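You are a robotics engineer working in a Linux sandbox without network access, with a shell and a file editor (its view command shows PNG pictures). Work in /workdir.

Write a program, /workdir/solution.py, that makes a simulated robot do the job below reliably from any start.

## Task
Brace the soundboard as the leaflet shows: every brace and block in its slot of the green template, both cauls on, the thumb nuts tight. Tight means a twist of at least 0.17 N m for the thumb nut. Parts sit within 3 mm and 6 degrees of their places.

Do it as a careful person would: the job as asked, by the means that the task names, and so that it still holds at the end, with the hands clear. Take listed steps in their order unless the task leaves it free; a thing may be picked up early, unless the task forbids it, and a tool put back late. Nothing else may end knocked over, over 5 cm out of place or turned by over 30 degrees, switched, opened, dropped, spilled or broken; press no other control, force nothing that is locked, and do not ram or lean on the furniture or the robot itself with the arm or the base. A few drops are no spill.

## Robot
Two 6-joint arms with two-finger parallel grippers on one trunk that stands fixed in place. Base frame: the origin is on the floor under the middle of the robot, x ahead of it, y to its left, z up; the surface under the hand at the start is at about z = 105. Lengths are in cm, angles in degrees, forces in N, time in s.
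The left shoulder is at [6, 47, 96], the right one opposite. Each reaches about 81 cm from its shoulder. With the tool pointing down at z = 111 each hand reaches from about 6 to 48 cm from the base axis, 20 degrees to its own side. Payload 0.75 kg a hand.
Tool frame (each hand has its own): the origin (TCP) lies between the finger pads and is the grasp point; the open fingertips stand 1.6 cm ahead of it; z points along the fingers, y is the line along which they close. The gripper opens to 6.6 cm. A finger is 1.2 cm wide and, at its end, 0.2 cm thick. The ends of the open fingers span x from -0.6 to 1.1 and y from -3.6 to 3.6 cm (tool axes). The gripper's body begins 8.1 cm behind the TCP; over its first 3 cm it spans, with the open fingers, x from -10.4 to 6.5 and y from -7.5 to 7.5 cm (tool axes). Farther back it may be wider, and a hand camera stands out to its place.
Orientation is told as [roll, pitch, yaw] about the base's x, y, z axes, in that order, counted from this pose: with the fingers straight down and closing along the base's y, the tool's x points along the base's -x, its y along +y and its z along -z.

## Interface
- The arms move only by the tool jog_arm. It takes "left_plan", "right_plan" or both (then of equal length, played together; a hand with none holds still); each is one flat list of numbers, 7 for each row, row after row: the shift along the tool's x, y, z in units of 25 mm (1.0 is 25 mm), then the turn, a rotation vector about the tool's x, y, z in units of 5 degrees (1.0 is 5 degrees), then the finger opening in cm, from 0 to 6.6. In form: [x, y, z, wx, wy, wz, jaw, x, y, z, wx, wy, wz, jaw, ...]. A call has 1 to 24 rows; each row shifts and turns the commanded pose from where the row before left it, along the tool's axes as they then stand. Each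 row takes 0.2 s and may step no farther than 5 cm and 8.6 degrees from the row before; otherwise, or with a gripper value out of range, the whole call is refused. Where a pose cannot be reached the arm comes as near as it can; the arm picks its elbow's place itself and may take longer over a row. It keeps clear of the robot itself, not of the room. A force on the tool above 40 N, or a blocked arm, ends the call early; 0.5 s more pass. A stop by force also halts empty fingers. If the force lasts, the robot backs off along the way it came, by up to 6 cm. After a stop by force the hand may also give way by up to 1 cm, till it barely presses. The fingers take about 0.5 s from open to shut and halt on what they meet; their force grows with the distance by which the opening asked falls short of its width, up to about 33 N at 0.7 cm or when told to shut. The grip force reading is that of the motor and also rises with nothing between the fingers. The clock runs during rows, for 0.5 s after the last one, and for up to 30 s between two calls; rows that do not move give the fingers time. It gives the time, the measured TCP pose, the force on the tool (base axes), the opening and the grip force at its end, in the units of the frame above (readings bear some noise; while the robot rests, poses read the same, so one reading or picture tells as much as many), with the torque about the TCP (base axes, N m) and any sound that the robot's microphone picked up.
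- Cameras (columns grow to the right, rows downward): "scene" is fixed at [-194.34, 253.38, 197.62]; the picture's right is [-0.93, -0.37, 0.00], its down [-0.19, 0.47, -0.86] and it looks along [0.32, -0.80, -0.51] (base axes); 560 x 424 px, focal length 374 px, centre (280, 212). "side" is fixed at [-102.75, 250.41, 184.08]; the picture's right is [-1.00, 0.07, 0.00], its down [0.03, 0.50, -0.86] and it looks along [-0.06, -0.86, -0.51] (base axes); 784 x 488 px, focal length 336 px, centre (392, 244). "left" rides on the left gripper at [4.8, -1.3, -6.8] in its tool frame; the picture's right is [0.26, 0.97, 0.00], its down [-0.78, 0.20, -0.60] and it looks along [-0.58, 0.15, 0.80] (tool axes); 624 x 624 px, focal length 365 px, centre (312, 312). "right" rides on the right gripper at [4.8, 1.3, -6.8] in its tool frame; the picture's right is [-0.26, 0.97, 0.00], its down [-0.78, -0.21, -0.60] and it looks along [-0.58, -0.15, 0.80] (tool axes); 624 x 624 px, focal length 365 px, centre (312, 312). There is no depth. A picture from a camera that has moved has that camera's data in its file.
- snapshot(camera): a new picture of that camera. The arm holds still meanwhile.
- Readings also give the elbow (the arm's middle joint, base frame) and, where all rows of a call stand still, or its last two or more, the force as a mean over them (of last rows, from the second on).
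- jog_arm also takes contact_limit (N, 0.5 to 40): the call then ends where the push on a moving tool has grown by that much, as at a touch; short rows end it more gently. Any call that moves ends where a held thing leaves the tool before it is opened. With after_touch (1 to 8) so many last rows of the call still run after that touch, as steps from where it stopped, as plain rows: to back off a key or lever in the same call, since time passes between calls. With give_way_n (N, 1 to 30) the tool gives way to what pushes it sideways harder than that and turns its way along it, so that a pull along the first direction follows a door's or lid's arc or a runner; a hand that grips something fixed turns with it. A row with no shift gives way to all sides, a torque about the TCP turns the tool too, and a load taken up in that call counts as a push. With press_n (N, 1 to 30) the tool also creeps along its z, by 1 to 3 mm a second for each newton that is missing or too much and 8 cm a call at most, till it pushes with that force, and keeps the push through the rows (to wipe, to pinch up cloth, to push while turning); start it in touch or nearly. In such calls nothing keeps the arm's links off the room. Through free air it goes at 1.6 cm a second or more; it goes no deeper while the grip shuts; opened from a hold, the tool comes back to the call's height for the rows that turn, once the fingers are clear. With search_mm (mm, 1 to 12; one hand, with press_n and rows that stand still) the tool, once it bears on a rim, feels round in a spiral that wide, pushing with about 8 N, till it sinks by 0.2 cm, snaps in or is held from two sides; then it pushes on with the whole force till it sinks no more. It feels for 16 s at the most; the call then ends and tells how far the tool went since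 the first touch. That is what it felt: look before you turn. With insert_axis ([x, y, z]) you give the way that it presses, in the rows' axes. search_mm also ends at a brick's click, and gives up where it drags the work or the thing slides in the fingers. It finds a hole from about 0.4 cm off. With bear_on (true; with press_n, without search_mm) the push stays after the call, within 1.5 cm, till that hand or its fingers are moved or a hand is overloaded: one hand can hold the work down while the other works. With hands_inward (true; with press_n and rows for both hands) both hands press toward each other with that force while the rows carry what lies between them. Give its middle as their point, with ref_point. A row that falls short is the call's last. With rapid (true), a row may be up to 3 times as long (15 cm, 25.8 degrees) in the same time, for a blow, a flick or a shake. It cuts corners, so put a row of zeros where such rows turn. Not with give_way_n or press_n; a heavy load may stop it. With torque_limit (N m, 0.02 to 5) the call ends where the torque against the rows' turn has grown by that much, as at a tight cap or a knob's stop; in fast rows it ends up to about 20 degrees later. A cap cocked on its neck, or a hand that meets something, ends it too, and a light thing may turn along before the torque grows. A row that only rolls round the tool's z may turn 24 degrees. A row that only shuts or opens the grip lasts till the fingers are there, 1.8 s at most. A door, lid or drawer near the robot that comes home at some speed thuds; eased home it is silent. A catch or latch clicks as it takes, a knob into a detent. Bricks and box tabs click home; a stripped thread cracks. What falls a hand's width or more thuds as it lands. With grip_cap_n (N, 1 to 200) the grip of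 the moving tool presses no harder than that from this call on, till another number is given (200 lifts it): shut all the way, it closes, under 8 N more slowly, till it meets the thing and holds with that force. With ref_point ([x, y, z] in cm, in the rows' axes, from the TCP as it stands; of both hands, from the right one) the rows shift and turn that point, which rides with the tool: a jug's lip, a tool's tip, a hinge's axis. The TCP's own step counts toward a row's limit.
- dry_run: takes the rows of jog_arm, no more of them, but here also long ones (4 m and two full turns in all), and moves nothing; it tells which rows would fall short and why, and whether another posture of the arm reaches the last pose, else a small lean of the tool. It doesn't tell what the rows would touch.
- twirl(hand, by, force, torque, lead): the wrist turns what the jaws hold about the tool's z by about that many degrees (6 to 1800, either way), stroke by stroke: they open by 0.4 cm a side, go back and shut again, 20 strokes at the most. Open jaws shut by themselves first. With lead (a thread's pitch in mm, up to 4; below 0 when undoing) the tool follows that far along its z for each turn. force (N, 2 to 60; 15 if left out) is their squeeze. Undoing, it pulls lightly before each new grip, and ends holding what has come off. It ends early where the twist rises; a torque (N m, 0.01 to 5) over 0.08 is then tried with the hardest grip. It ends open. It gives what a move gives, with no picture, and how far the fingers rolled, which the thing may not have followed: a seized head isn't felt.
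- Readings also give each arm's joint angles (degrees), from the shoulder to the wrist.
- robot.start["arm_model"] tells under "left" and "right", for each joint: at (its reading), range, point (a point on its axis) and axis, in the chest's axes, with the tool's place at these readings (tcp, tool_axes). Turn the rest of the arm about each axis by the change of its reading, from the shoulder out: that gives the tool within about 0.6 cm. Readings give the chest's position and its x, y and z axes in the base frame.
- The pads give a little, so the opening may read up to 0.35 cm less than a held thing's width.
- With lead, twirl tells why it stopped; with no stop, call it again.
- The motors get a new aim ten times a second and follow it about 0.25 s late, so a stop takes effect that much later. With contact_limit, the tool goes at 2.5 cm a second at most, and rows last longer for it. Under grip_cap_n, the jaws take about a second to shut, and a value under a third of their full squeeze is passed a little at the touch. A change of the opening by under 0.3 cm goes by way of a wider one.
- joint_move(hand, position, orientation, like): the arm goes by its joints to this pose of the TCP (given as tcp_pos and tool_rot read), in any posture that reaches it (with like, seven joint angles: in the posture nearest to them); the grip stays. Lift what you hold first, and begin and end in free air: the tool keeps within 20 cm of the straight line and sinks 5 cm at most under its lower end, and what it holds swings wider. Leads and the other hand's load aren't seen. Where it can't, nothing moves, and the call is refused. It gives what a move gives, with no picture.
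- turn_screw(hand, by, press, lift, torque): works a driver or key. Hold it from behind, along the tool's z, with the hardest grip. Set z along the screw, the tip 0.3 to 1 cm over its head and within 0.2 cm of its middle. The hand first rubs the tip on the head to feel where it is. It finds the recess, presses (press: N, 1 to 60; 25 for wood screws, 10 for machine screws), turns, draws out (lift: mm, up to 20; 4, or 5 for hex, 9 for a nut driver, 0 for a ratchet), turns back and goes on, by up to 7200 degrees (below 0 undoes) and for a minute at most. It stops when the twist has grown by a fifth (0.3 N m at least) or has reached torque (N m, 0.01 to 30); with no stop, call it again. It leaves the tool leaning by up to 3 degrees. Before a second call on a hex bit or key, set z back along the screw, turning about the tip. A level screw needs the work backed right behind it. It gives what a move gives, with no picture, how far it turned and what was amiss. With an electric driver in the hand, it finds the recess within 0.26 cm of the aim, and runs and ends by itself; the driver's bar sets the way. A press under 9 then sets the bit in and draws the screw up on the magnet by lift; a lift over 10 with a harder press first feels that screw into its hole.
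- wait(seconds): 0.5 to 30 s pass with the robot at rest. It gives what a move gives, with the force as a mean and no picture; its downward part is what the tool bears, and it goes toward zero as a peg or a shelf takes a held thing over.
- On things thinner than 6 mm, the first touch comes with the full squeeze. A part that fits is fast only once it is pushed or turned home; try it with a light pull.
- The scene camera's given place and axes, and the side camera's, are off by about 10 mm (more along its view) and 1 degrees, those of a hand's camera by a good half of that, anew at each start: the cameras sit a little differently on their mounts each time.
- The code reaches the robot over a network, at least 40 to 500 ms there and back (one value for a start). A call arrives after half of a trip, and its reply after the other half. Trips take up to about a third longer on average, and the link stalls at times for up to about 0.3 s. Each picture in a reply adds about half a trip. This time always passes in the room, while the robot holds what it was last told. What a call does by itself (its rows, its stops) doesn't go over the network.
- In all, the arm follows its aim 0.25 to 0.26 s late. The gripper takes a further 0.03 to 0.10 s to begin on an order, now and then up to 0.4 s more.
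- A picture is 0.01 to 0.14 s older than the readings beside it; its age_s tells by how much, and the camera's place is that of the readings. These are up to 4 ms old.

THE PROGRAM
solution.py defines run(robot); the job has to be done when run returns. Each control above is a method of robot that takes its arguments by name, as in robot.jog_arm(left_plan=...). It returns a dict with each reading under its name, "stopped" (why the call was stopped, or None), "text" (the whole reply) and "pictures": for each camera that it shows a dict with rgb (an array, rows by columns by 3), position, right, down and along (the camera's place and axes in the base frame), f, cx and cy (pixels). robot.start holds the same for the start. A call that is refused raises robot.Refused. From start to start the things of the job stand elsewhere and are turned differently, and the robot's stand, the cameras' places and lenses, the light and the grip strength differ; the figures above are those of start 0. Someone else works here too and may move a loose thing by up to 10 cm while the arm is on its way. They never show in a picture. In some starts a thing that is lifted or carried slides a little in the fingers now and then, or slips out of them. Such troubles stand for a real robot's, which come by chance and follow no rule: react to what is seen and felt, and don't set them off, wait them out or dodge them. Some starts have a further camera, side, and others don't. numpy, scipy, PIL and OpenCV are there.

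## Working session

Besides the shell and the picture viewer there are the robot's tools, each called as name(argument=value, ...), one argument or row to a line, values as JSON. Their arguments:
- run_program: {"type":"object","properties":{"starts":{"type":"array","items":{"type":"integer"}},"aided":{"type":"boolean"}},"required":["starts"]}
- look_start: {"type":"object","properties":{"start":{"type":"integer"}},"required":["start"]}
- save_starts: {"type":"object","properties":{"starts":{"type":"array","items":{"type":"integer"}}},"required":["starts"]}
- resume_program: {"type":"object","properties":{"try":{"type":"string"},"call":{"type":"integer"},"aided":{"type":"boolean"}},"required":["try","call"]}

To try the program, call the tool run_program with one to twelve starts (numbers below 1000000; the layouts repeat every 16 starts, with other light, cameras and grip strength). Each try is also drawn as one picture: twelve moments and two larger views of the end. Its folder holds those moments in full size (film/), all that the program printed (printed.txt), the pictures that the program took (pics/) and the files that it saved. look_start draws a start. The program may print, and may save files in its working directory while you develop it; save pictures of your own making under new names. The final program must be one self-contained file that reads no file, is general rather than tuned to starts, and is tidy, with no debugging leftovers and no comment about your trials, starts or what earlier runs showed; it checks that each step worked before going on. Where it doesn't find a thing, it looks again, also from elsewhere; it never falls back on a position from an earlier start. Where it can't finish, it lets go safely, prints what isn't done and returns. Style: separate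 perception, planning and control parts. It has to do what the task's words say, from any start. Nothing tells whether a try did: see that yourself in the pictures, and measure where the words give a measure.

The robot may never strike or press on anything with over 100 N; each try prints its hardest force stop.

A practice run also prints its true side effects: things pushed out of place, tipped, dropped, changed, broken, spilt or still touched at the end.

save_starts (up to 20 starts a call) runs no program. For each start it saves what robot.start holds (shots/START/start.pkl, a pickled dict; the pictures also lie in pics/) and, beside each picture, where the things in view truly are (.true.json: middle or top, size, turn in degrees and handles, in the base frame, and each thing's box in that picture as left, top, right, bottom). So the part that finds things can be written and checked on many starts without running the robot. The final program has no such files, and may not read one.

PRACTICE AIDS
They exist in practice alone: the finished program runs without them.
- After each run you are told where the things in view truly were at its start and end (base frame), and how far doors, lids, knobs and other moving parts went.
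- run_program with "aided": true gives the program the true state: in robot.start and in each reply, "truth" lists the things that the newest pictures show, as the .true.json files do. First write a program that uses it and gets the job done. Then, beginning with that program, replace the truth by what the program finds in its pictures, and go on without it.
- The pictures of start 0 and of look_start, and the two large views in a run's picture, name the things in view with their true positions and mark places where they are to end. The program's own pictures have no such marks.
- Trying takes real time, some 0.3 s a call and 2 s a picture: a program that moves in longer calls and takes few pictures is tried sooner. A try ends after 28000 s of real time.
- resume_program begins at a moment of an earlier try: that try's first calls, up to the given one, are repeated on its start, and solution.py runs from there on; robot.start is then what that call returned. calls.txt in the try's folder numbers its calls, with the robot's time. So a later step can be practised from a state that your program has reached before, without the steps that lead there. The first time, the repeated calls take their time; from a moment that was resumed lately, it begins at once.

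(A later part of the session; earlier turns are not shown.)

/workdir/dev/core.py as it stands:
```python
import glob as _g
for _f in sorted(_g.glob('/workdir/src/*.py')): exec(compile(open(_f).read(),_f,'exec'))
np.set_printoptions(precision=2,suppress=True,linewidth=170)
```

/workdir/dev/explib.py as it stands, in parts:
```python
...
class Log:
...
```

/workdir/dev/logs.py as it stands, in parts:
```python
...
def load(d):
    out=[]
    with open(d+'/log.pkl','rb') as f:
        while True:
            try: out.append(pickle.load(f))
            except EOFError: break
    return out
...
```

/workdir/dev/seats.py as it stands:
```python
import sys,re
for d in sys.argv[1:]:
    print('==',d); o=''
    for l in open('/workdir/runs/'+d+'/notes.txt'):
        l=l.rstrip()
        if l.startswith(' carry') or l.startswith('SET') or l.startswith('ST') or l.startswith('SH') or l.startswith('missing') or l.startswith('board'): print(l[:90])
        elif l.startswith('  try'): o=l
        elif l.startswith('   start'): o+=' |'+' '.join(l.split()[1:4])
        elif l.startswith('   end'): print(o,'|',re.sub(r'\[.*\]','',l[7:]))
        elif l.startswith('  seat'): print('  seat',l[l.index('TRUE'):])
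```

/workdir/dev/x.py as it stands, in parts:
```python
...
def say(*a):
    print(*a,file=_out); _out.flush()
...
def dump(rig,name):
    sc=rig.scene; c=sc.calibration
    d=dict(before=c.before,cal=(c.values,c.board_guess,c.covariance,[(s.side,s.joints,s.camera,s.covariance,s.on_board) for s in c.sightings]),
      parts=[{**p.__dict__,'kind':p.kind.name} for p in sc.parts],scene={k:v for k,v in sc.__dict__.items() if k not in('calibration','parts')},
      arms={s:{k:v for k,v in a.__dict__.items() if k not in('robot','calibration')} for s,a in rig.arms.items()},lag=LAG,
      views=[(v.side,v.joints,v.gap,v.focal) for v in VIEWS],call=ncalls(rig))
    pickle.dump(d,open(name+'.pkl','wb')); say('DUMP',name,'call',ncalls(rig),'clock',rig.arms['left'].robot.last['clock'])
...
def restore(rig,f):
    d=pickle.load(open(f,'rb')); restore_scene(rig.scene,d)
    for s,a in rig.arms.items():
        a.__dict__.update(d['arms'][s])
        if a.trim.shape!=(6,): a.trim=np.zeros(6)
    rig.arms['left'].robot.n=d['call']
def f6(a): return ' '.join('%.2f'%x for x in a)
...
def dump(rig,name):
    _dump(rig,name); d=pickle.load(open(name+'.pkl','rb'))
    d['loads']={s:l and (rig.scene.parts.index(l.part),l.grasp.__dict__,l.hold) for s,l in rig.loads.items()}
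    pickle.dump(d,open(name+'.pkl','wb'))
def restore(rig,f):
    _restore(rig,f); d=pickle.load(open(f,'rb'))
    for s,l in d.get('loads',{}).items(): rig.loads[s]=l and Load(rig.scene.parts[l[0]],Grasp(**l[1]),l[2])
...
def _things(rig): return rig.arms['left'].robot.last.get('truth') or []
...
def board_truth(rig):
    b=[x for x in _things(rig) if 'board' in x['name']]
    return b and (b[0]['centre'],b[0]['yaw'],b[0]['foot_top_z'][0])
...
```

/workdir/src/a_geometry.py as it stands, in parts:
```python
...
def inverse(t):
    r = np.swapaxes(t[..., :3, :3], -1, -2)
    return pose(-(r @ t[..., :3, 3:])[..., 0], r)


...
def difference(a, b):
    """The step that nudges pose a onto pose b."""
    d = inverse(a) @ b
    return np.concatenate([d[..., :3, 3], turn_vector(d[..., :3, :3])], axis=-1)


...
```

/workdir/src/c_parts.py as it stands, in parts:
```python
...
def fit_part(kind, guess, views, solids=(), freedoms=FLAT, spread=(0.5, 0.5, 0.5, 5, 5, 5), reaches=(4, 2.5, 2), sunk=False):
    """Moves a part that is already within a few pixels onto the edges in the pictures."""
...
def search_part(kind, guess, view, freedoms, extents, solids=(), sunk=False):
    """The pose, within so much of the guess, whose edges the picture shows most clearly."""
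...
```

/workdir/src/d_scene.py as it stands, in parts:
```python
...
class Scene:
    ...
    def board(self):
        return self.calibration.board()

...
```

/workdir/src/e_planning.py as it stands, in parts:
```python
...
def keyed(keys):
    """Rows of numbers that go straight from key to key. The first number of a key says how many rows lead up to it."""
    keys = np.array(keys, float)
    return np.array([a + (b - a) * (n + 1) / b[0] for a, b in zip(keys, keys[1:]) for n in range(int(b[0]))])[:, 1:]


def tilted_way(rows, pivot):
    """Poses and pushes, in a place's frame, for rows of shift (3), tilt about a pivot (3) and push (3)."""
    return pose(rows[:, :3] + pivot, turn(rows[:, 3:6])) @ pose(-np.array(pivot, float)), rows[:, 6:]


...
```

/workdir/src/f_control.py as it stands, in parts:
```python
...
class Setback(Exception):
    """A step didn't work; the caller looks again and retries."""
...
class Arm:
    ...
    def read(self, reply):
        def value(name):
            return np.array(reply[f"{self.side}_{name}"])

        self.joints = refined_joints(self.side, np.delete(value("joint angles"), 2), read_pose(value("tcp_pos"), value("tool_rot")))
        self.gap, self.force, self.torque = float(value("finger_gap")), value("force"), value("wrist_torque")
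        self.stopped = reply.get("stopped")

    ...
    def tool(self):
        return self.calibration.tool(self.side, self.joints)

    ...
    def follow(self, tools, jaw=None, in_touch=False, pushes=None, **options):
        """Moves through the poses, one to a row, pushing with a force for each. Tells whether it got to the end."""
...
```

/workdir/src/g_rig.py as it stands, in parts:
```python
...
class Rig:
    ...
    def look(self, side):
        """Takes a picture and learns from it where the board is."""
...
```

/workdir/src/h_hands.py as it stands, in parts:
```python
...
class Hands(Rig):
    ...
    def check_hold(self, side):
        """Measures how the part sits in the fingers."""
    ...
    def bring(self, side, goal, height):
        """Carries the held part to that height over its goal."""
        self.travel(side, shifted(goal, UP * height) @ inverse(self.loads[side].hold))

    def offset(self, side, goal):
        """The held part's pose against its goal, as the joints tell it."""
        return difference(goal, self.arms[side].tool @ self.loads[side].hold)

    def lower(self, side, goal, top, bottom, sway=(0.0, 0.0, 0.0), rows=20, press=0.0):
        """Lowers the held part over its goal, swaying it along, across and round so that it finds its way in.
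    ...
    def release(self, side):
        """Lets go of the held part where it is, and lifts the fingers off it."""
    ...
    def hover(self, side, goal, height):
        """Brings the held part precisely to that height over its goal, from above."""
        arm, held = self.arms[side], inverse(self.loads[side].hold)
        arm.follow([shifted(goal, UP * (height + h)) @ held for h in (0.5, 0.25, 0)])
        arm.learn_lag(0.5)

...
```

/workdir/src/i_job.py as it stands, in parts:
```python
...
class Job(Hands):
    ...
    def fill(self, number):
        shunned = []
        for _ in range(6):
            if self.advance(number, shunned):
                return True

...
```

run_program(
  starts=[0,2,7,9],
  aided=true,
)

```text
start 0: the program ran to its end; ended at 286 s after 181 calls; force stops 0; side effects: none; picture: runs/025_start0/film.png
truly, at the start (base frame, cm): lower cross brace middle [47.8, 35.2, 80.8], turned -3.0 degrees; upper cross brace middle [48.3, 38.6, 80.8], turned -1.0 degrees; long tone bar middle [45.5, 61.2, 80.6], turned -46.0 degrees; short tone bar middle [50.5, 47.2, 80.6], turned -120.0 degrees; shoulder bar middle [70.7, 51.8, 80.8], turned -65.0 degrees; finger brace middle [33.4, 32.3, 80.6], turned 0.0 degrees; short brace middle [37.1, 55.8, 80.6], turned -110.0 degrees; finger brace middle [41.9, 46.2, 80.6], turned -20.0 degrees; short brace middle [51.3, 31.6, 80.6], turned -9.0 degrees; neck block middle [56.5, -46.7, 83.0], turned -179.0 degrees; tail block middle [40.1, -46.1, 83.2], turned -122.0 degrees; walnut caul middle [51.1, -19.4, 80.7], turned 4.0 degrees; walnut caul middle [47.9, -28.0, 80.7], turned 1.0 degrees; thumb nut middle [49.3, -41.4, 80.7], turned -39.0 degrees; bracing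 board middle [50.0, 7.0, 83.3], turned -90.0 degrees
truly, at the end (base frame, cm): lower cross brace middle [43.3, 8.4, 83.1], turned -46.0 degrees; upper cross brace middle [46.9, 6.6, 84.4], turned -136.0 degrees; short tone bar middle [50.5, 47.2, 80.6], turned -120.0 degrees; shoulder bar middle [70.7, 51.8, 80.8], turned -65.0 degrees; short brace middle [62.1, -40.6, 80.6], turned -129.0 degrees; short brace middle [51.3, 31.6, 80.6], turned -9.0 degrees; short brace middle [43.7, -35.3, 80.6], turned -48.0 degrees; neck block middle [56.5, -46.7, 83.0], turned -179.0 degrees; tail block middle [40.1, -46.1, 83.2], turned -122.0 degrees; walnut caul middle [51.1, -19.4, 80.7], turned 4.0 degrees; walnut caul middle [47.9, -28.0, 80.7], turned 1.0 degrees; thumb nut middle [49.3, -41.4, 80.7], turned -39.0 degrees; thumb nut middle [74.8, -27.2, 80.7], turned -55.0 degrees; thumb nut middle [68.3, -27.1, 80.7], turned -145.0 degrees; thumb nut middle [78.9, -34.6, 80.7], turned 43.0 degrees; bracing board middle [44.8, 6.7, 83.3], turned -90.0 degrees

start 2: the program ran to its end; ended at 544 s after 347 calls; force stops 0; side effects: none; picture: runs/025_start2/film.png
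truly, at the start (base frame, cm): lower cross brace middle [57.1, 47.1, 80.8], turned 159.0 degrees; upper cross brace middle [49.6, 31.8, 80.8], turned -1.0 degrees; long tone bar middle [32.3, 38.4, 80.6], turned 99.0 degrees; short tone bar middle [41.9, 36.5, 80.6], turned -164.0 degrees; shoulder bar middle [55.9, 23.2, 80.8], turned 6.0 degrees; finger brace middle [72.2, 30.0, 80.6], turned -135.0 degrees; short brace middle [72.3, 25.3, 80.6], turned -173.0 degrees; short brace middle [67.6, -46.7, 80.6], turned 23.0 degrees; finger brace middle [39.2, 43.9, 80.6], turned -157.0 degrees; short brace middle [35.4, 26.1, 80.6], turned -43.0 degrees; neck block middle [46.2, -58.3, 83.0], turned 116.0 degrees; tail block middle [51.6, -46.3, 83.2], turned 83.0 degrees; walnut caul middle [48.8, -31.1, 80.7], turned -2.0 degrees; walnut caul middle [47.9, -36.3, 80.7], turned 3.0 degrees; thumb nut middle [56.5, -41.3, 80.7], turned 70.0 degrees; thumb nut middle [65.2, -42.5, 80.7], turned 97.0 degrees
truly, at the end (base frame, cm): lower cross brace middle [42.2, -1.8, 83.2], turned -46.0 degrees; upper cross brace middle [45.9, -2.8, 83.7], turned -137.0 degrees; long tone bar middle [43.0, 6.4, 83.0], turned 158.0 degrees; shoulder bar middle [55.9, 23.2, 80.8], turned 6.0 degrees; finger brace middle [72.2, 30.0, 80.6], turned -135.0 degrees; short brace middle [72.3, 25.3, 80.6], turned -173.0 degrees; short brace middle [67.6, -46.7, 80.6], turned 23.0 degrees; short brace middle [48.9, -13.5, 83.2], turned 89.0 degrees; neck block middle [46.2, -58.3, 83.0], turned 116.0 degrees; tail block middle [44.6, 15.7, 85.5], turned 89.0 degrees; walnut caul middle [48.8, -31.1, 80.7], turned -2.0 degrees; walnut caul middle [47.9, -36.3, 80.7], turned 3.0 degrees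; thumb nut middle [56.5, -41.3, 80.7], turned 70.0 degrees; thumb nut middle [65.2, -42.5, 80.7], turned 97.0 degrees; thumb nut middle [51.9, -51.4, 80.7], turned 58.0 degrees; thumb nut middle [38.0, -50.3, 80.7], turned 44.0 degrees

start 7: the program ran to its end; ended at 634 s after 354 calls; force stops 0; side effects: none; picture: runs/025_start7/film.png
truly, at the start (base frame, cm): lower cross brace middle [55.6, 28.8, 80.8], turned 1.0 degrees; upper cross brace middle [72.3, 49.9, 80.8], turned -14.0 degrees; long tone bar middle [46.0, 46.0, 80.6], turned 54.0 degrees; short tone bar middle [44.4, 34.0, 80.6], turned -6.0 degrees; shoulder bar middle [48.5, 37.5, 80.8], turned 0.0 degrees; finger brace middle [75.5, 41.5, 80.6], turned 174.0 degrees; short brace middle [65.4, 33.1, 80.6], turned 22.0 degrees; finger brace middle [57.2, 57.1, 80.6], turned -2.0 degrees; short brace middle [42.2, 56.2, 80.6], turned 23.0 degrees; neck block middle [73.6, -27.2, 83.0], turned -148.0 degrees; tail block middle [35.6, -32.2, 83.2], turned 166.0 degrees; walnut caul middle [52.2, -24.3, 80.7], turned -1.0 degrees; walnut caul middle [54.4, -35.4, 80.7], turned 3.0 degrees; thumb nut middle [46.2, -43.0, 80.7], turned -21.0 degrees; thumb nut middle [58.3, -46.0, 80.7], turned 100.0 degrees; thumb nut middle [54.1, -55.3, 80.7], turned -4.0 degrees
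truly, at the end (base frame, cm): lower cross brace middle [51.4, 3.4, 83.3], turned -46.0 degrees; upper cross brace middle [55.9, 2.9, 84.3], turned -136.0 degrees; long tone bar middle [52.6, 11.4, 83.0], turned -22.0 degrees; short tone bar middle [44.4, 34.0, 80.6], turned -6.0 degrees; shoulder bar middle [48.5, 37.5, 80.8], turned 0.0 degrees; finger brace middle [75.5, 41.5, 80.6], turned 174.0 degrees; short brace middle [64.1, -47.9, 80.6], turned 71.0 degrees; neck block middle [73.6, -27.2, 83.0], turned -148.0 degrees; tail block middle [54.5, 21.3, 85.9], turned -90.0 degrees; walnut caul middle [52.2, -24.3, 80.7], turned -1.0 degrees; walnut caul middle [54.4, -35.4, 80.7], turned 3.0 degrees; thumb nut middle [46.2, -43.0, 80.7], turned -21.0 degrees; thumb nut middle [58.3, -46.0, 80.7], turned 100.0 degrees; thumb nut middle [54.1, -55.3, 80.7], turned -4.0 degrees; thumb nut middle [53.2, -42.4, 80.7], turned -78.0 degrees; bracing board middle [53.9, 2.3, 83.3], turned -91.0 degrees

start 9: the program ran to its end; ended at 534 s after 339 calls; force stops 0; side effects: none; picture: runs/025_start9/film.png
truly, at the start (base frame, cm): lower cross brace middle [48.7, 34.0, 80.8], turned 0.0 degrees; upper cross brace middle [56.0, 58.1, 80.8], turned -28.0 degrees; long tone bar middle [40.1, 46.1, 80.6], turned -1.0 degrees; short tone bar middle [41.0, 57.0, 80.6], turned -90.0 degrees; shoulder bar middle [46.9, 41.9, 80.8], turned -8.0 degrees; finger brace middle [64.1, 38.4, 80.6], turned 163.0 degrees; short brace middle [64.5, 47.8, 80.6], turned -78.0 degrees; short brace middle [39.8, -41.8, 80.6], turned -13.0 degrees; finger brace middle [34.1, 51.0, 80.6], turned -162.0 degrees; short brace middle [70.3, 45.1, 80.6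], turned 58.0 degrees; neck block middle [40.0, -35.5, 83.0], turned -94.0 degrees; tail block middle [56.7, -34.2, 83.2], turned 152.0 degrees; walnut caul middle [48.2, -20.3, 80.7], turned -3.0 degrees; walnut caul middle [44.6, -26.5, 80.7], turned 5.0 degrees; thumb nut middle [71.5, -43.5, 80.7], turned 65.0 degrees; thumb nut middle [48.2, -34.0, 80.7], turned -108.0 degrees
truly, at the end (base frame, cm): lower cross brace middle [41.7, 7.0, 83.1], turned -40.0 degrees; upper cross brace middle [44.4, 9.2, 84.2], turned -161.0 degrees; long tone bar middle [43.0, 15.9, 82.9], turned -21.0 degrees; short tone bar middle [41.0, 57.0, 80.6], turned -90.0 degrees; shoulder bar middle [46.9, 41.9, 80.8], turned -8.0 degrees; finger brace middle [64.1, 38.4, 80.6], turned 163.0 degrees; short brace middle [49.6, -4.0, 82.9], turned 91.0 degrees; short brace middle [70.3, 45.1, 80.6], turned 58.0 degrees; short brace middle [58.8, -48.1, 80.6], turned -151.0 degrees; neck block middle [40.0, -35.5, 83.0], turned -94.0 degrees; tail block middle [44.4, 25.1, 85.5], turned -90.0 degrees; walnut caul middle [48.2, -20.3, 80.7], turned -3.0 degrees; walnut caul middle [44.6, -26.5, 80.7], turned 5.0 degrees; thumb nut middle [34.4, -40.7, 80.7], turned 177.0 degrees; thumb nut middle [71.5, -43.5, 80.7], turned 65.0 degrees; thumb nut middle [48.2, -34.0, 80.7], turned -108.0 degrees
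```

```bash
cd /workdir; python dev/seats.py 025_start0 025_start2 025_start7 025_start9
```

```text
== 025_start0
missing [] 19 (array([-20.51, -63.29]), array([36.62, 60.77]))
board -5.22 -0.23 0.00 0.00 0.00 -0.12
 carry lower cross brace 47.21 35.12 80.80 l(u0 l5) t 87.0
  try (1, 1) spare 7.8 0.00 0.09 -0.07 |0.04 -0.05 0.09 | 0.17 1.10 0.34 0.44 -0.41 0.35  T 82.7/1
  try (-1, 1) spare 8.3 0.09 -0.04 -0.02 |-0.03 0.02 -0.00 | -0.04 0.21 0.22 -0.10 -0.15 -0.30  T 82.7/0
  try (1, -1) spare 7.5 0.00 -0.00 0.00 |-0.06 -0.00 -0.03 | 0.14 0.24 0.25 -0.22 -0.11 0.30  T 82.7/0
  try (-1, 1) spare 8.2 -0.00 0.00 0.00 |0.05 0.11 0.08 | -0.03 0.74 0.22 0.27 0.18 -0.35  T 82.7/0
  seat TRUE foot 82.7 tilt 0
 carry upper cross brace 47.61 38.31 80.80 l(u0 l0) t 151.4
  try (-1, -1) spare 2.8 -0.03 0.06 -0.04 |-0.05 -0.01 0.03 | -0.12 0.26 0.98 0.70 -0.15 0.02  T 83.0/2
  try (-1, -1) spare 2.8 -0.01 -0.07 -0.02 |0.07 0.04 0.05 | -0.17 0.24 0.92 0.98 0.05 0.09  T 83.2/1
  try (1, -1) spare 2.7 -0.00 -0.00 0.00 |0.09 0.12 0.04 | 0.31 0.28 0.83 0.82 -0.29 -0.65  T 82.7/3
  try (-1, -1) spare 2.7 -0.00 -0.00 0.00 |0.04 -0.05 -0.14 | 0.02 0.45 0.92 1.18 -0.33 0.03  T 82.8/3
  seat TRUE foot 82.7 tilt 4
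 carry long tone bar 44.89 61.06 80.65 l(u0 l0) t 230.1
  try (1, 1) spare 10.5 0.09 0.04 0.01 |-0.09 -0.04 0.10 | 0.12 0.56 0.27 0.48 0.05 -0.18  T 82.7/0
  try (-1, 1) spare 9.8 -0.04 -0.07 0.09 |0.04 0.05 -0.12 | -0.28 -0.12 0.20 0.14 0.43 0.46  T 82.7/0
  try (1, -1) spare 11.7 0.00 -0.00 0.00 |0.00 -0.03 -0.04 | -0.02 -0.46 0.20 -0.52 -0.15 0.06  T 82.7/1
  try (1, -1) spare 11.7 0.00 0.00 0.00 |-0.11 0.03 0.14 | -0.04 -0.50 0.20 -0.31 -0.00 0.34  T 82.7/1
  seat TRUE foot 82.7 tilt 0
SETBACK the short brace isn't where it was
== 025_start2
missing [] 19 (array([-21.1 , -62.88]), array([36.94, 61.15]))
board -5.87 0.25 0.00 0.00 0.00 -1.23
 carry lower cross brace 56.41 47.58 80.80 l(u0 l10) t 99.5
  try (1, 1) spare 3.0 0.00 0.09 -0.07 |0.10 0.05 -0.06 | 0.20 0.66 0.36 0.07 -0.23 0.17  T 82.7/1
  try (-1, 1) spare 3.1 0.09 -0.04 -0.02 |0.10 0.10 -0.02 | -0.05 0.05 -0.09 0.20 0.15 -0.03  T 82.3/1
  try (1, -1) spare 2.1 0.00 -0.00 0.00 |0.02 -0.10 -0.11 | -0.20 -1.15 0.31 -0.62 0.13 -1.15  T 82.7/0
  try (-1, 1) spare 3.2 -0.00 0.00 0.00 |0.03 0.06 0.16 | -0.04 -0.01 -0.06 0.07 0.17 -0.09  T 82.3/1
  seat TRUE foot 82.3 tilt 0
 carry upper cross brace 49.05 32.12 80.80 l(u0 l5)>r(u0 l15) t 170.9
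 carry upper cross brace 31.95 1.09 83.50 r(u0 l15) t 195.7
  try (1, 1) spare 5.6 -0.03 0.06 -0.04 |-0.14 -0.14 0.29 | 0.00 0.14 0.44 -0.14 -0.09 -0.12  T 82.3/2
  try (-1, 1) spare 4.1 -0.01 -0.07 -0.02 |0.04 0.04 -0.06 | -0.07 0.24 0.47 0.03 0.18 0.08  T 82.3/2
  try (1, -1) spare 6.1 -0.00 -0.00 0.00 |0.07 0.04 -0.04 | -0.02 0.01 0.50 -0.10 0.21 0.25  T 82.3/2
  try (1, 1) spare 6.5 -0.00 -0.00 0.00 |-0.03 0.06 0.10 | -0.12 0.19 0.57 -0.02 0.12 -0.06  T 82.7/1
  seat TRUE foot 82.7 tilt 1
 carry long tone bar 31.78 38.68 80.65 l(u0 l5) t 278.8
  try (1, 1) spare 5.4 0.09 0.04 0.01 |-0.01 -0.05 0.04 | 0.62 1.12 0.33 0.60 -0.03 -0.84  T 82.7/0
  try (-1, 1) spare 4.6 -0.04 -0.07 0.09 |0.05 0.02 -0.08 | 0.06 0.28 0.19 0.06 -0.28 -0.11  T 82.7/0
  try (1, -1) spare 6.9 0.00 -0.00 0.00 |0.02 -0.04 0.00 | 0.02 -0.12 0.33 0.08 -0.12 0.35  T 82.7/0
  try (1, -1) spare 6.9 0.00 0.00 0.00 |-0.11 0.09 0.04 | 0.09 -0.24 0.33 0.12 -0.14 0.40  T 82.7/0
  seat TRUE foot 82.3 tilt 50
 carry short brace 34.95 26.36 80.65 l(u0 l25) t 335.4
  try (1, 1) spare 2.3 -0.09 0.01 -0.01 |-0.08 -0.24 0.09 | 0.15 0.84 0.39 0.14 0.03 -0.92  T 82.7/0
  try (1, -1) spare 2.3 -0.09 0.03 0.07 |-0.07 -0.09 0.23 | 0.22 0.00 -0.13 0.13 -0.37 -0.30  T 82.3/0
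  try (1, -1) spare 2.7 0.00 -0.00 0.00 |0.01 -0.07 0.05 | 0.02 0.01 0.10 -0.04 0.18 -0.34  T 82.5/1
  try (1, -1) spare 2.7 0.00 0.00 0.00 |0.02 -0.06 0.04 | -0.02 0.04 -0.13 0.07 0.13 -0.12  T 82.3/1
  seat TRUE foot 82.3 tilt 0
 carry short brace 60.25 -49.07 80.65 r(u0 l10) t 402.1
  try (1, 1) spare 7.1 -0.07 0.06 0.04 |0.01 -0.03 0.09 | -0.08 -0.10 0.06 -0.16 0.16 -0.02  T 82.5/1
  try (-1, 1) spare 7.0 0.06 -0.06 0.06 |0.01 -0.01 0.16 | -0.18 0.00 0.03 -0.16 0.55 -0.13  T 82.4/1
  try (1, -1) spare 2.6 -0.00 -0.00 0.00 |-0.06 -0.04 -0.08 | 0.01 -0.08 -0.18 -0.10 0.21 0.12  T 82.3/4
  try (-1, 1) spare 6.7 0.00 0.00 -0.00 |0.04 -0.06 0.14 | -0.15 -0.09 -0.09 0.15 0.09 0.13  T 82.4/4
  seat TRUE foot 82.3 tilt 6
 carry tail block 51.83 -45.83 83.25 r(u0 l5)>l(u0 l5) t 465.1
 carry tail block 32.13 1.47 85.95 l(u0 l5) t 491.0
  try (1, 1) spare 11.3 -0.05 -0.10 0.03 |0.14 0.04 -0.03 | 0.08 0.04 -0.18 0.16 -0.05 -0.05  T 82.3/1
  try (-1, 1) spare 9.4 0.04 0.07 -0.04 |0.09 0.03 0.08 | -0.06 -0.10 -0.12 0.09 -0.50 0.09  T 82.3/0
  try (1, -1) spare 11.8 -0.00 0.00 0.00 |-0.01 0.00 -0.15 | 0.02 -0.06 -0.08 -0.02 -0.19 -0.17  T 82.3/0
  try (1, -1) spare 11.8 0.00 -0.00 -0.00 |-0.08 0.09 0.14 | 0.04 -0.06 -0.09 0.12 -0.36 -0.06  T 82.3/1
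  seat TRUE foot 82.3 tilt 0
== 025_start7
missing [] 19 (array([-22.26, -63.03]), array([36.77, 61.27]))
STOP left stopped in row 3 (left hand): the arm was blocked; the commanded pose is now the
board -1.10 0.19 0.00 0.00 0.00 -1.09
 carry lower cross brace 55.81 28.25 80.80 l(u-2 l20) t 120.9
  try (1, 1) spare 4.3 0.00 0.09 -0.07 |0.02 -0.06 0.01 | -0.02 0.33 0.33 0.03 0.14 0.17  T 82.7/0
  try (-1, 1) spare 4.7 0.09 -0.04 -0.02 |-0.00 0.04 0.07 | -0.02 0.83 0.26 0.42 -0.08 0.12  T 82.7/0
  try (1, -1) spare 4.5 0.00 -0.00 0.00 |-0.09 -0.10 -0.04 | -0.12 -1.13 0.26 -0.50 0.20 -1.09  T 82.7/1
  try (-1, -1) spare 4.8 -0.00 0.00 0.00 |-0.00 -0.00 -0.12 | -0.03 -1.02 0.23 -0.59 0.23 -0.95  T 82.7/1
  seat TRUE foot 82.7 tilt 0
 carry upper cross brace 72.85 49.20 80.80 l(u-2 l25)>r(u4 l25) t 187.9
 carry upper cross brace 44.66 -2.02 83.50 r(u4 l25) t 222.4
  try (1, 1) spare 3.4 -0.03 0.06 -0.04 |0.14 -0.20 -0.07 | -0.24 0.17 1.04 -0.01 0.68 -0.13  T 82.6/5
  try (-1, 1) spare 1.3 -0.01 -0.07 -0.02 |0.07 0.02 0.02 | -0.25 0.10 1.47 0.32 0.97 0.25  T 82.3/12
  try (1, -1) spare 3.0 -0.00 -0.00 0.00 |-0.06 0.15 0.29 | 0.03 -0.06 0.62 0.28 0.20 0.46  T 82.3/6
  try (1, 1) spare 0.8 -0.00 -0.00 0.00 |-0.19 -0.05 0.33 | -0.23 -0.28 1.76 -0.10 0.97 0.24  T 82.7/8
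  seat TRUE foot 82.7 tilt 48
 carry long tone bar 46.41 45.51 80.65 l(u0 l10) t 315.8
  try (1, 1) spare 4.6 0.09 0.04 0.01 |0.10 0.02 0.02 | 0.41 1.14 0.25 0.24 -0.31 1.12  T 82.7/0
  try (-1, 1) spare 4.6 -0.04 -0.07 0.09 |-0.10 -0.04 -0.02 | 0.18 0.89 0.19 0.10 0.06 0.72  T 82.7/0
  try (1, -1) spare 2.9 0.00 -0.00 0.00 |-0.02 -0.08 -0.09 | -0.18 -0.72 0.30 -0.84 0.06 -0.43  T 82.7/1
  try (-1, 1) spare 4.5 0.00 0.00 0.00 |0.05 -0.01 0.09 | 0.15 0.26 0.28 -0.09 -0.20 0.44  T 82.7/0
  seat TRUE foot 82.3 tilt 27
 carry short brace 65.72 32.37 80.65 l(u0 l40) t 384.2
  try (-1, 1) spare 2.6 -0.09 0.01 -0.01 |0.11 -0.08 0.02 | 0.02 0.01 -0.08 0.65 0.55 -0.31  T 82.3/0
  try (-1, 1) spare 2.7 -0.09 0.03 0.07 |0.07 -0.06 0.03 | -0.41 1.12 0.12 0.65 0.85 0.17  T 82.7/0
  try (1, -1) spare 2.0 0.00 -0.00 0.00 |-0.03 -0.04 -0.09 | -0.31 0.10 0.07 0.33 0.83 -0.41  T 82.6/1
  try (-1, 1) spare 2.5 0.00 0.00 0.00 |0.04 -0.04 0.08 | -0.31 1.17 0.15 0.89 0.56 0.01  T 82.7/0
  seat TRUE foot 82.7 tilt 0
 carry short brace 65.46 -42.18 80.65 r(u0 l35) t 457.4
  try (1, 1) spare 1.2 -0.07 0.06 0.04 |-0.07 -0.11 -0.07 | 0.48 0.71 0.01 -0.77 1.87 1.62  T 82.7/0
  try (-1, 1) spare 0.3 0.06 -0.06 0.06 |0.07 -0.13 0.28 | -0.19 0.04 -0.28 -0.56 1.41 0.62  T 82.3/6
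  try (-1, 1) spare 0.3 -0.00 -0.00 0.00 |-0.03 -0.18 0.13 | -0.23 -0.11 -0.16 -0.35 1.50 0.04  T 82.6/1
  try (1, 1) spare -1.0 0.00 0.00 -0.00 |-0.04 0.04 -0.41 | 1.24 1.95 -0.16 0.09 0.76 1.66  T 82.6/1
  seat TRUE foot 82.7 tilt 0
 carry tail block 35.38 -32.64 83.25 r(u0 l20)>l(u0 l5) t 533.6
 carry tail block 41.70 5.85 85.95 l(u0 l5) t 566.2
  try (1, 1) spare 6.0 -0.05 -0.10 0.03 |0.03 -0.07 0.06 | 0.59 1.17 0.27 0.86 -0.10 -0.72  T 82.7/0
  try (-1, 1) spare 4.1 0.04 0.07 -0.04 |-0.03 -0.04 0.06 | -0.16 -0.02 -0.04 0.10 -0.05 0.13  T 82.3/0
  try (1, -1) spare 6.2 -0.00 0.00 0.00 |-0.08 0.17 0.26 | -0.13 -0.07 -0.11 -0.11 -0.21 0.40  T 82.3/0
  try (1, -1) spare 6.3 0.00 -0.00 -0.00 |-0.20 0.13 0.29 | -0.42 -0.66 0.32 -0.17 0.31 0.29  T 82.7/1
  seat TRUE foot 82.7 tilt 0
== 025_start9
missing ['caul'] 18 (array([-21.04, -62.76]), array([37.16, 61.27]))
board -5.48 -0.49 0.00 0.00 0.00 0.26
 carry lower cross brace 48.50 34.10 80.80 l(u0 l5) t 113.6
  try (1, 1) spare 7.3 0.00 0.09 -0.07 |-0.11 -0.03 -0.01 | -0.10 0.09 0.33 -0.05 0.02 -0.36  T 82.5/0
  try (-1, 1) spare 7.5 0.09 -0.04 -0.02 |0.00 -0.10 -0.03 | 0.04 0.19 0.17 -0.15 -0.16 -0.03  T 82.3/1
  try (1, -1) spare 6.4 0.00 -0.00 0.00 |-0.00 -0.08 -0.02 | 0.02 -0.10 0.36 -0.06 -0.21 -0.15  T 82.7/0
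  try (-1, 1) spare 7.0 -0.00 0.00 0.00 |-0.09 0.05 0.05 | -0.22 0.09 0.14 0.03 -0.02 -0.12  T 82.3/1
  seat TRUE foot 82.3 tilt 1
 carry upper cross brace 55.80 58.17 80.80 l(u0 l0) t 175.4
  try (-1, -1) spare 2.2 -0.03 0.06 -0.04 |0.05 0.08 0.06 | -0.60 0.20 0.86 0.85 0.41 0.79  T 82.7/3
  try (-1, -1) spare 2.2 -0.01 -0.07 -0.02 |0.03 -0.01 0.14 | -0.19 0.09 0.32 0.43 -0.02 0.53  T 82.7/0
  try (1, -1) spare 2.0 -0.00 -0.00 0.00 |-0.01 0.08 -0.03 | 0.17 0.40 1.09 0.98 -0.44 0.07  T 82.7/4
  try (-1, -1) spare 2.0 -0.00 -0.00 0.00 |0.03 0.13 0.10 | -0.24 0.46 1.02 1.37 -0.56 0.49  T 82.7/4
  seat TRUE foot 82.7 tilt 4
 carry long tone bar 39.91 46.17 80.65 l(u0 l5) t 259.0
  try (1, 1) spare 11.6 0.09 0.04 0.01 |-0.01 -0.03 -0.03 | -0.05 -0.06 -0.10 -0.11 0.00 -0.04  T 82.3/0
  try (-1, 1) spare 10.8 -0.04 -0.07 0.09 |0.01 0.06 -0.11 | -0.04 0.23 0.23 0.08 0.14 0.27  T 82.7/0
  try (1, -1) spare 12.7 0.00 -0.00 0.00 |-0.09 0.02 -0.04 | -0.05 -0.08 -0.08 -0.37 -0.16 0.06  T 82.3/0
  try (1, -1) spare 12.7 0.00 0.00 0.00 |0.06 -0.02 0.06 | 0.05 -0.09 -0.08 -0.17 -0.00 0.08  T 82.3/0
  seat TRUE foot 82.3 tilt 0
 carry short brace 64.30 47.98 80.65 l(u0 l15) t 321.7
  try (1, 1) spare 4.3 -0.09 0.01 -0.01 |-0.05 0.00 0.01 | 0.02 -0.06 -0.03 -0.11 -0.41 -0.03  T 82.3/1
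  try (-1, 1) spare 3.2 -0.09 0.03 0.07 |-0.08 0.08 0.01 | 0.05 -0.11 -0.11 -0.39 -0.41 0.02  T 82.3/1
  try (1, -1) spare 4.2 0.00 -0.00 0.00 |0.08 -0.01 -0.12 | -0.01 -0.09 -0.03 -0.17 -0.16 0.11  T 82.3/1
  try (1, -1) spare 4.2 0.00 0.00 0.00 |-0.01 0.01 -0.02 | -0.05 -0.42 0.28 -0.35 0.31 0.01  T 82.7/0
  seat TRUE foot 82.7 tilt 0
 carry short brace 39.77 -41.65 80.65 r(u0 l15) t 384.6
  try (1, -1) spare 2.3 -0.07 0.06 0.04 |0.10 0.00 0.00 | 0.36 -0.10 -0.17 -0.01 -1.11 0.36  T 82.3/4
  try (1, -1) spare 2.2 0.06 -0.06 0.06 |-0.11 0.07 0.21 | 0.12 -0.01 -0.23 0.08 -0.49 0.20  T 82.3/3
  try (1, -1) spare 2.2 -0.00 -0.00 0.00 |-0.07 0.13 0.31 | 0.15 -0.03 -0.22 0.20 -0.80 0.15  T 82.3/3
  try (1, -1) spare 2.2 0.00 0.00 -0.00 |0.00 0.04 0.22 | 0.24 -0.05 -0.30 -0.02 -0.96 -0.23  T 82.3/1
  seat TRUE foot 82.3 tilt 0
 carry tail block 56.58 -34.11 83.25 r(u0 l10)>l(u0 l5) t 449.7
 carry tail block 35.35 2.60 85.95 l(u0 l5) t 477.3
  try (1, 1) spare 16.2 -0.05 -0.10 0.03 |-0.07 -0.05 0.02 | 0.07 0.06 -0.08 0.41 0.06 0.56  T 82.3/2
  try (-1, 1) spare 13.9 0.04 0.07 -0.04 |-0.04 0.07 -0.07 | -0.06 -0.13 0.02 0.21 0.28 0.43  T 82.3/2
  try (1, -1) spare 15.9 -0.00 0.00 0.00 |-0.11 -0.06 -0.06 | 0.04 -0.12 -0.03 0.02 -0.01 0.32  T 82.3/1
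  try (1, -1) spare 15.6 0.00 -0.00 -0.00 |-0.01 -0.03 0.08 | 0.00 -0.12 -0.11 -0.06 -0.14 0.29  T 82.3/1
  seat TRUE foot 82.3 tilt 0
```

```bash
cd /workdir; cat >> dev/x.py <<'E'
def full(rig,name):
    t=[x for x in _things(rig) if name in x['name']]
    return t and '%s y%d t%d %s'%(t[0]['centre'],t[0]['yaw'],t[0]['tilt'],t[0]['foot_top_z'])
def seen(rig,side,goal):
    l=rig.loads[side]; v=rig.look(side); k=l.part.kind; g=v.tool@l.hold
    f=search_part(k,g,v,IN_PADS,(.5,.4,4),sunk=True); f=fit_part(k,f,[v],(),range(6),np.array([.3,.04,.15,.4,2,.3]),sunk=True)
    return f and f6(difference(goal,f.pose))+' a%.2f'%f.agreement
E
cat > solution.py <<'E'
import sys; sys.path.insert(0,'/workdir/dev')
exec(open('/workdir/dev/core.py').read()); exec(open('/workdir/dev/x.py').read())
class J(Job):
    def seat(self,side,place):
        arm=self.arms[side]; load=self.loads[side]
        self.bring(side,self.scene.board@place,2.8); self.check_hold(side); goal=self.scene.board@place
        def go(tag,keys,pic=False):
            P,F=tilted_way(keyed(keys),(2.25,0,.8))
            arm.follow(goal@P@inverse(load.hold),in_touch=True,pushes=F@goal[:3,:3].T)
            say(tag,f6(self.offset(side,goal)),arm.force,full(self,'upper'),seen(self,side,goal) if pic else '')
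        def wig(tag,z,N,H,n=2,yaw=0,pic=False):
            ks=[(0,0,0,z,0,0,0,0,0,-N)]
            for i in range(n): ks+=[(2,0,0,z,0,0,yaw,H,0,-N),(2,0,0,z,0,0,0,0,H,-N),(2,0,0,z,0,0,-yaw,-H,0,-N),(2,0,0,z,0,0,0,0,-H,-N)]
            go(tag,ks+[(2,0,0,z,0,0,0,0,0,-N)],pic)
        self.hover(side,goal,1.9); say('hover',f6(self.offset(side,goal)),full(self,'upper'),seen(self,side,goal))
        self.lower(side,goal,1.65,1.2,(.25,.3,0)); say(full(self,'upper'))
        self.lower(side,goal,1.2,.95,(.1,.1,0),8); say(full(self,'upper'),seen(self,side,goal))
        self.lower(side,goal,.95,.4,(.25,.3,0)); say(full(self,'upper'),seen(self,side,goal))
        wig('w1',.4,1,.5); wig('w2',.3,2,1,pic=True); wig('w3',.1,4,1.5,pic=True); wig('w4',0,8,2,yaw=1,pic=True); wig('w5',0,12,2.5,yaw=1,pic=True)
        dump(self,'held'); self.release(side); self.look(side); say('released',full(self,'upper'),full(self,'lower'),board_truth(self))
        raise Setback('done')
def run(robot):
    r=Log(robot); rig=J(r); sc=rig.scene; restore(rig,'/workdir/runs/023_start0/p0.pkl')
    try: rig.fill(1)
    except Setback as e: say('SETBACK',e)
E
python dev/lint.py
```

```text
ok
```

resume_program(
  try="023_start0",
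  call=89,
  aided=true,
)

```text
start 0: the program ran to its end; ended at 204 s after 33 calls; force stops 0; side effects: none; picture: runs/026_start0/film.png
truly, at the start (base frame, cm): lower cross brace middle [47.8, 35.2, 80.8], turned -3.0 degrees; upper cross brace middle [48.3, 38.6, 80.8], turned -1.0 degrees; long tone bar middle [45.5, 61.2, 80.6], turned -46.0 degrees; short tone bar middle [50.5, 47.2, 80.6], turned -120.0 degrees; shoulder bar middle [70.7, 51.8, 80.8], turned -65.0 degrees; finger brace middle [33.4, 32.3, 80.6], turned 0.0 degrees; short brace middle [37.1, 55.8, 80.6], turned -110.0 degrees; finger brace middle [41.9, 46.2, 80.6], turned -20.0 degrees; short brace middle [51.3, 31.6, 80.6], turned -9.0 degrees; neck block middle [56.5, -46.7, 83.0], turned -179.0 degrees; tail block middle [40.1, -46.1, 83.2], turned -122.0 degrees; walnut caul middle [51.1, -19.4, 80.7], turned 4.0 degrees; walnut caul middle [47.9, -28.0, 80.7], turned 1.0 degrees; thumb nut middle [49.3, -41.4, 80.7], turned -39.0 degrees; bracing board middle [50.0, 7.0, 83.3], turned -90.0 degrees
truly, at the end (base frame, cm): lower cross brace middle [42.2, 7.5, 83.1], turned -45.0 degrees; upper cross brace middle [46.1, 6.8, 83.1], turned -135.0 degrees; short tone bar middle [50.5, 47.2, 80.6], turned -120.0 degrees; shoulder bar middle [70.7, 51.8, 80.8], turned -65.0 degrees; short brace middle [62.1, -40.6, 80.6], turned -129.0 degrees; short brace middle [43.7, -35.3, 80.6], turned -48.0 degrees; neck block middle [56.5, -46.7, 83.0], turned -179.0 degrees; tail block middle [40.1, -46.1, 83.2], turned -122.0 degrees; walnut caul middle [51.1, -19.4, 80.7], turned 4.0 degrees; walnut caul middle [47.9, -28.0, 80.7], turned 1.0 degrees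; thumb nut middle [49.3, -41.4, 80.7], turned -39.0 degrees; thumb nut middle [74.8, -27.2, 80.7], turned -55.0 degrees; thumb nut middle [68.3, -27.1, 80.7], turned -145.0 degrees; thumb nut middle [78.9, -34.6, 80.7], turned 43.0 degrees; bracing board middle [44.5, 6.6, 83.3], turned -90.0 degrees; leaflet middle [77.9, 7.0, 93.3], turned -90.0 degrees
```

```bash
cd /workdir; cat runs/026_start0/notes.txt | cut -c1-200
```

```text
  votes -1.00
 carry upper cross brace 47.70 38.32 80.80 l(u0 l0) t 150.1
  track ('-0.22 0.14 0.00', '0.05 0.00 0.05', '0.98')
  pick miss 0.06 -0.08 0.01 gap 0.76 after 0.06 -0.01 0.09
  hold [0.01 -0.01 -0.17 -0.09 -0.23 -0.02 | 1.00] [0.03 -0.00 -0.19 -0.11 -0.27 -0.00 | 0.97]
hover 0.30 -0.13 1.74 -0.15 -0.07 -0.10 [45.6, 6.6, 85.0] y-135 t0 [84.1, 85.8] 0.23 -0.16 1.72 -0.19 -0.02 -0.16 a0.99
   lower 1.65 0.21 -0.06 1.62 0.53 0.17 0.01 [ 4.3 -4.9 -1. ] T 83.9/1
[45.7, 6.6, 84.9] y-135 t1 [83.9, 85.8]
   lower 1.20 0.15 -0.00 1.00 0.15 0.26 0.03 [-4.2  5.   0.5] T 83.3/1
[45.8, 6.6, 84.3] y-135 t1 [83.3, 85.2] 0.10 -0.01 1.02 0.14 0.28 -0.02 a1.00
   lower 0.95 0.07 -0.04 0.95 0.44 0.16 -0.06 [-3.7  3.4 -3.2] T 83.3/1
[45.8, 6.7, 84.2] y-135 t1 [83.3, 85.1] -0.02 -0.06 0.95 0.40 0.14 -0.07 a0.97
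w1 0.18 0.10 0.63 0.25 0.03 -0.36 [-4.7  4.8  3.9] [45.9, 6.5, 83.9] y-135 t0 [83.0, 84.7] 
w2 -0.10 0.07 0.59 0.28 -0.09 -0.36 [-2.9  3.3 -3. ] [46.0, 6.7, 83.8] y-135 t2 [82.6, 85.0] -0.09 0.04 0.64 0.27 -2.11 -0.28 a0.98
w3 -0.15 0.03 0.21 0.05 0.23 -0.05 [-1.5  1.8 -3.1] [46.0, 6.8, 83.5] y-135 t1 [82.5, 84.5] -0.18 0.04 0.23 0.01 0.43 -0.06 a1.00
w4 -0.17 0.07 -0.19 0.15 0.33 -0.33 [ 0.6 -1.5 -2.1] [46.1, 6.8, 83.1] y-135 t0 [82.3, 83.9] -0.24 0.04 -0.15 0.06 -0.50 -0.29 a1.00
w5 -0.16 0.06 -0.26 0.16 0.13 -0.23 [ 5.5 -6.4  2.2] [46.1, 6.8, 83.1] y-135 t1 [82.3, 83.9] -0.22 0.05 -0.14 0.16 -0.48 -0.27 a1.00
DUMP held call 118 clock 200.9
released [46.1, 6.8, 83.1] y-135 t0 [82.3, 83.9] [42.2, 7.5, 83.1] y-45 t0 [82.3, 83.9] ([44.5, 6.6, 83.3], -90.0, 80.0)
SETBACK done
```

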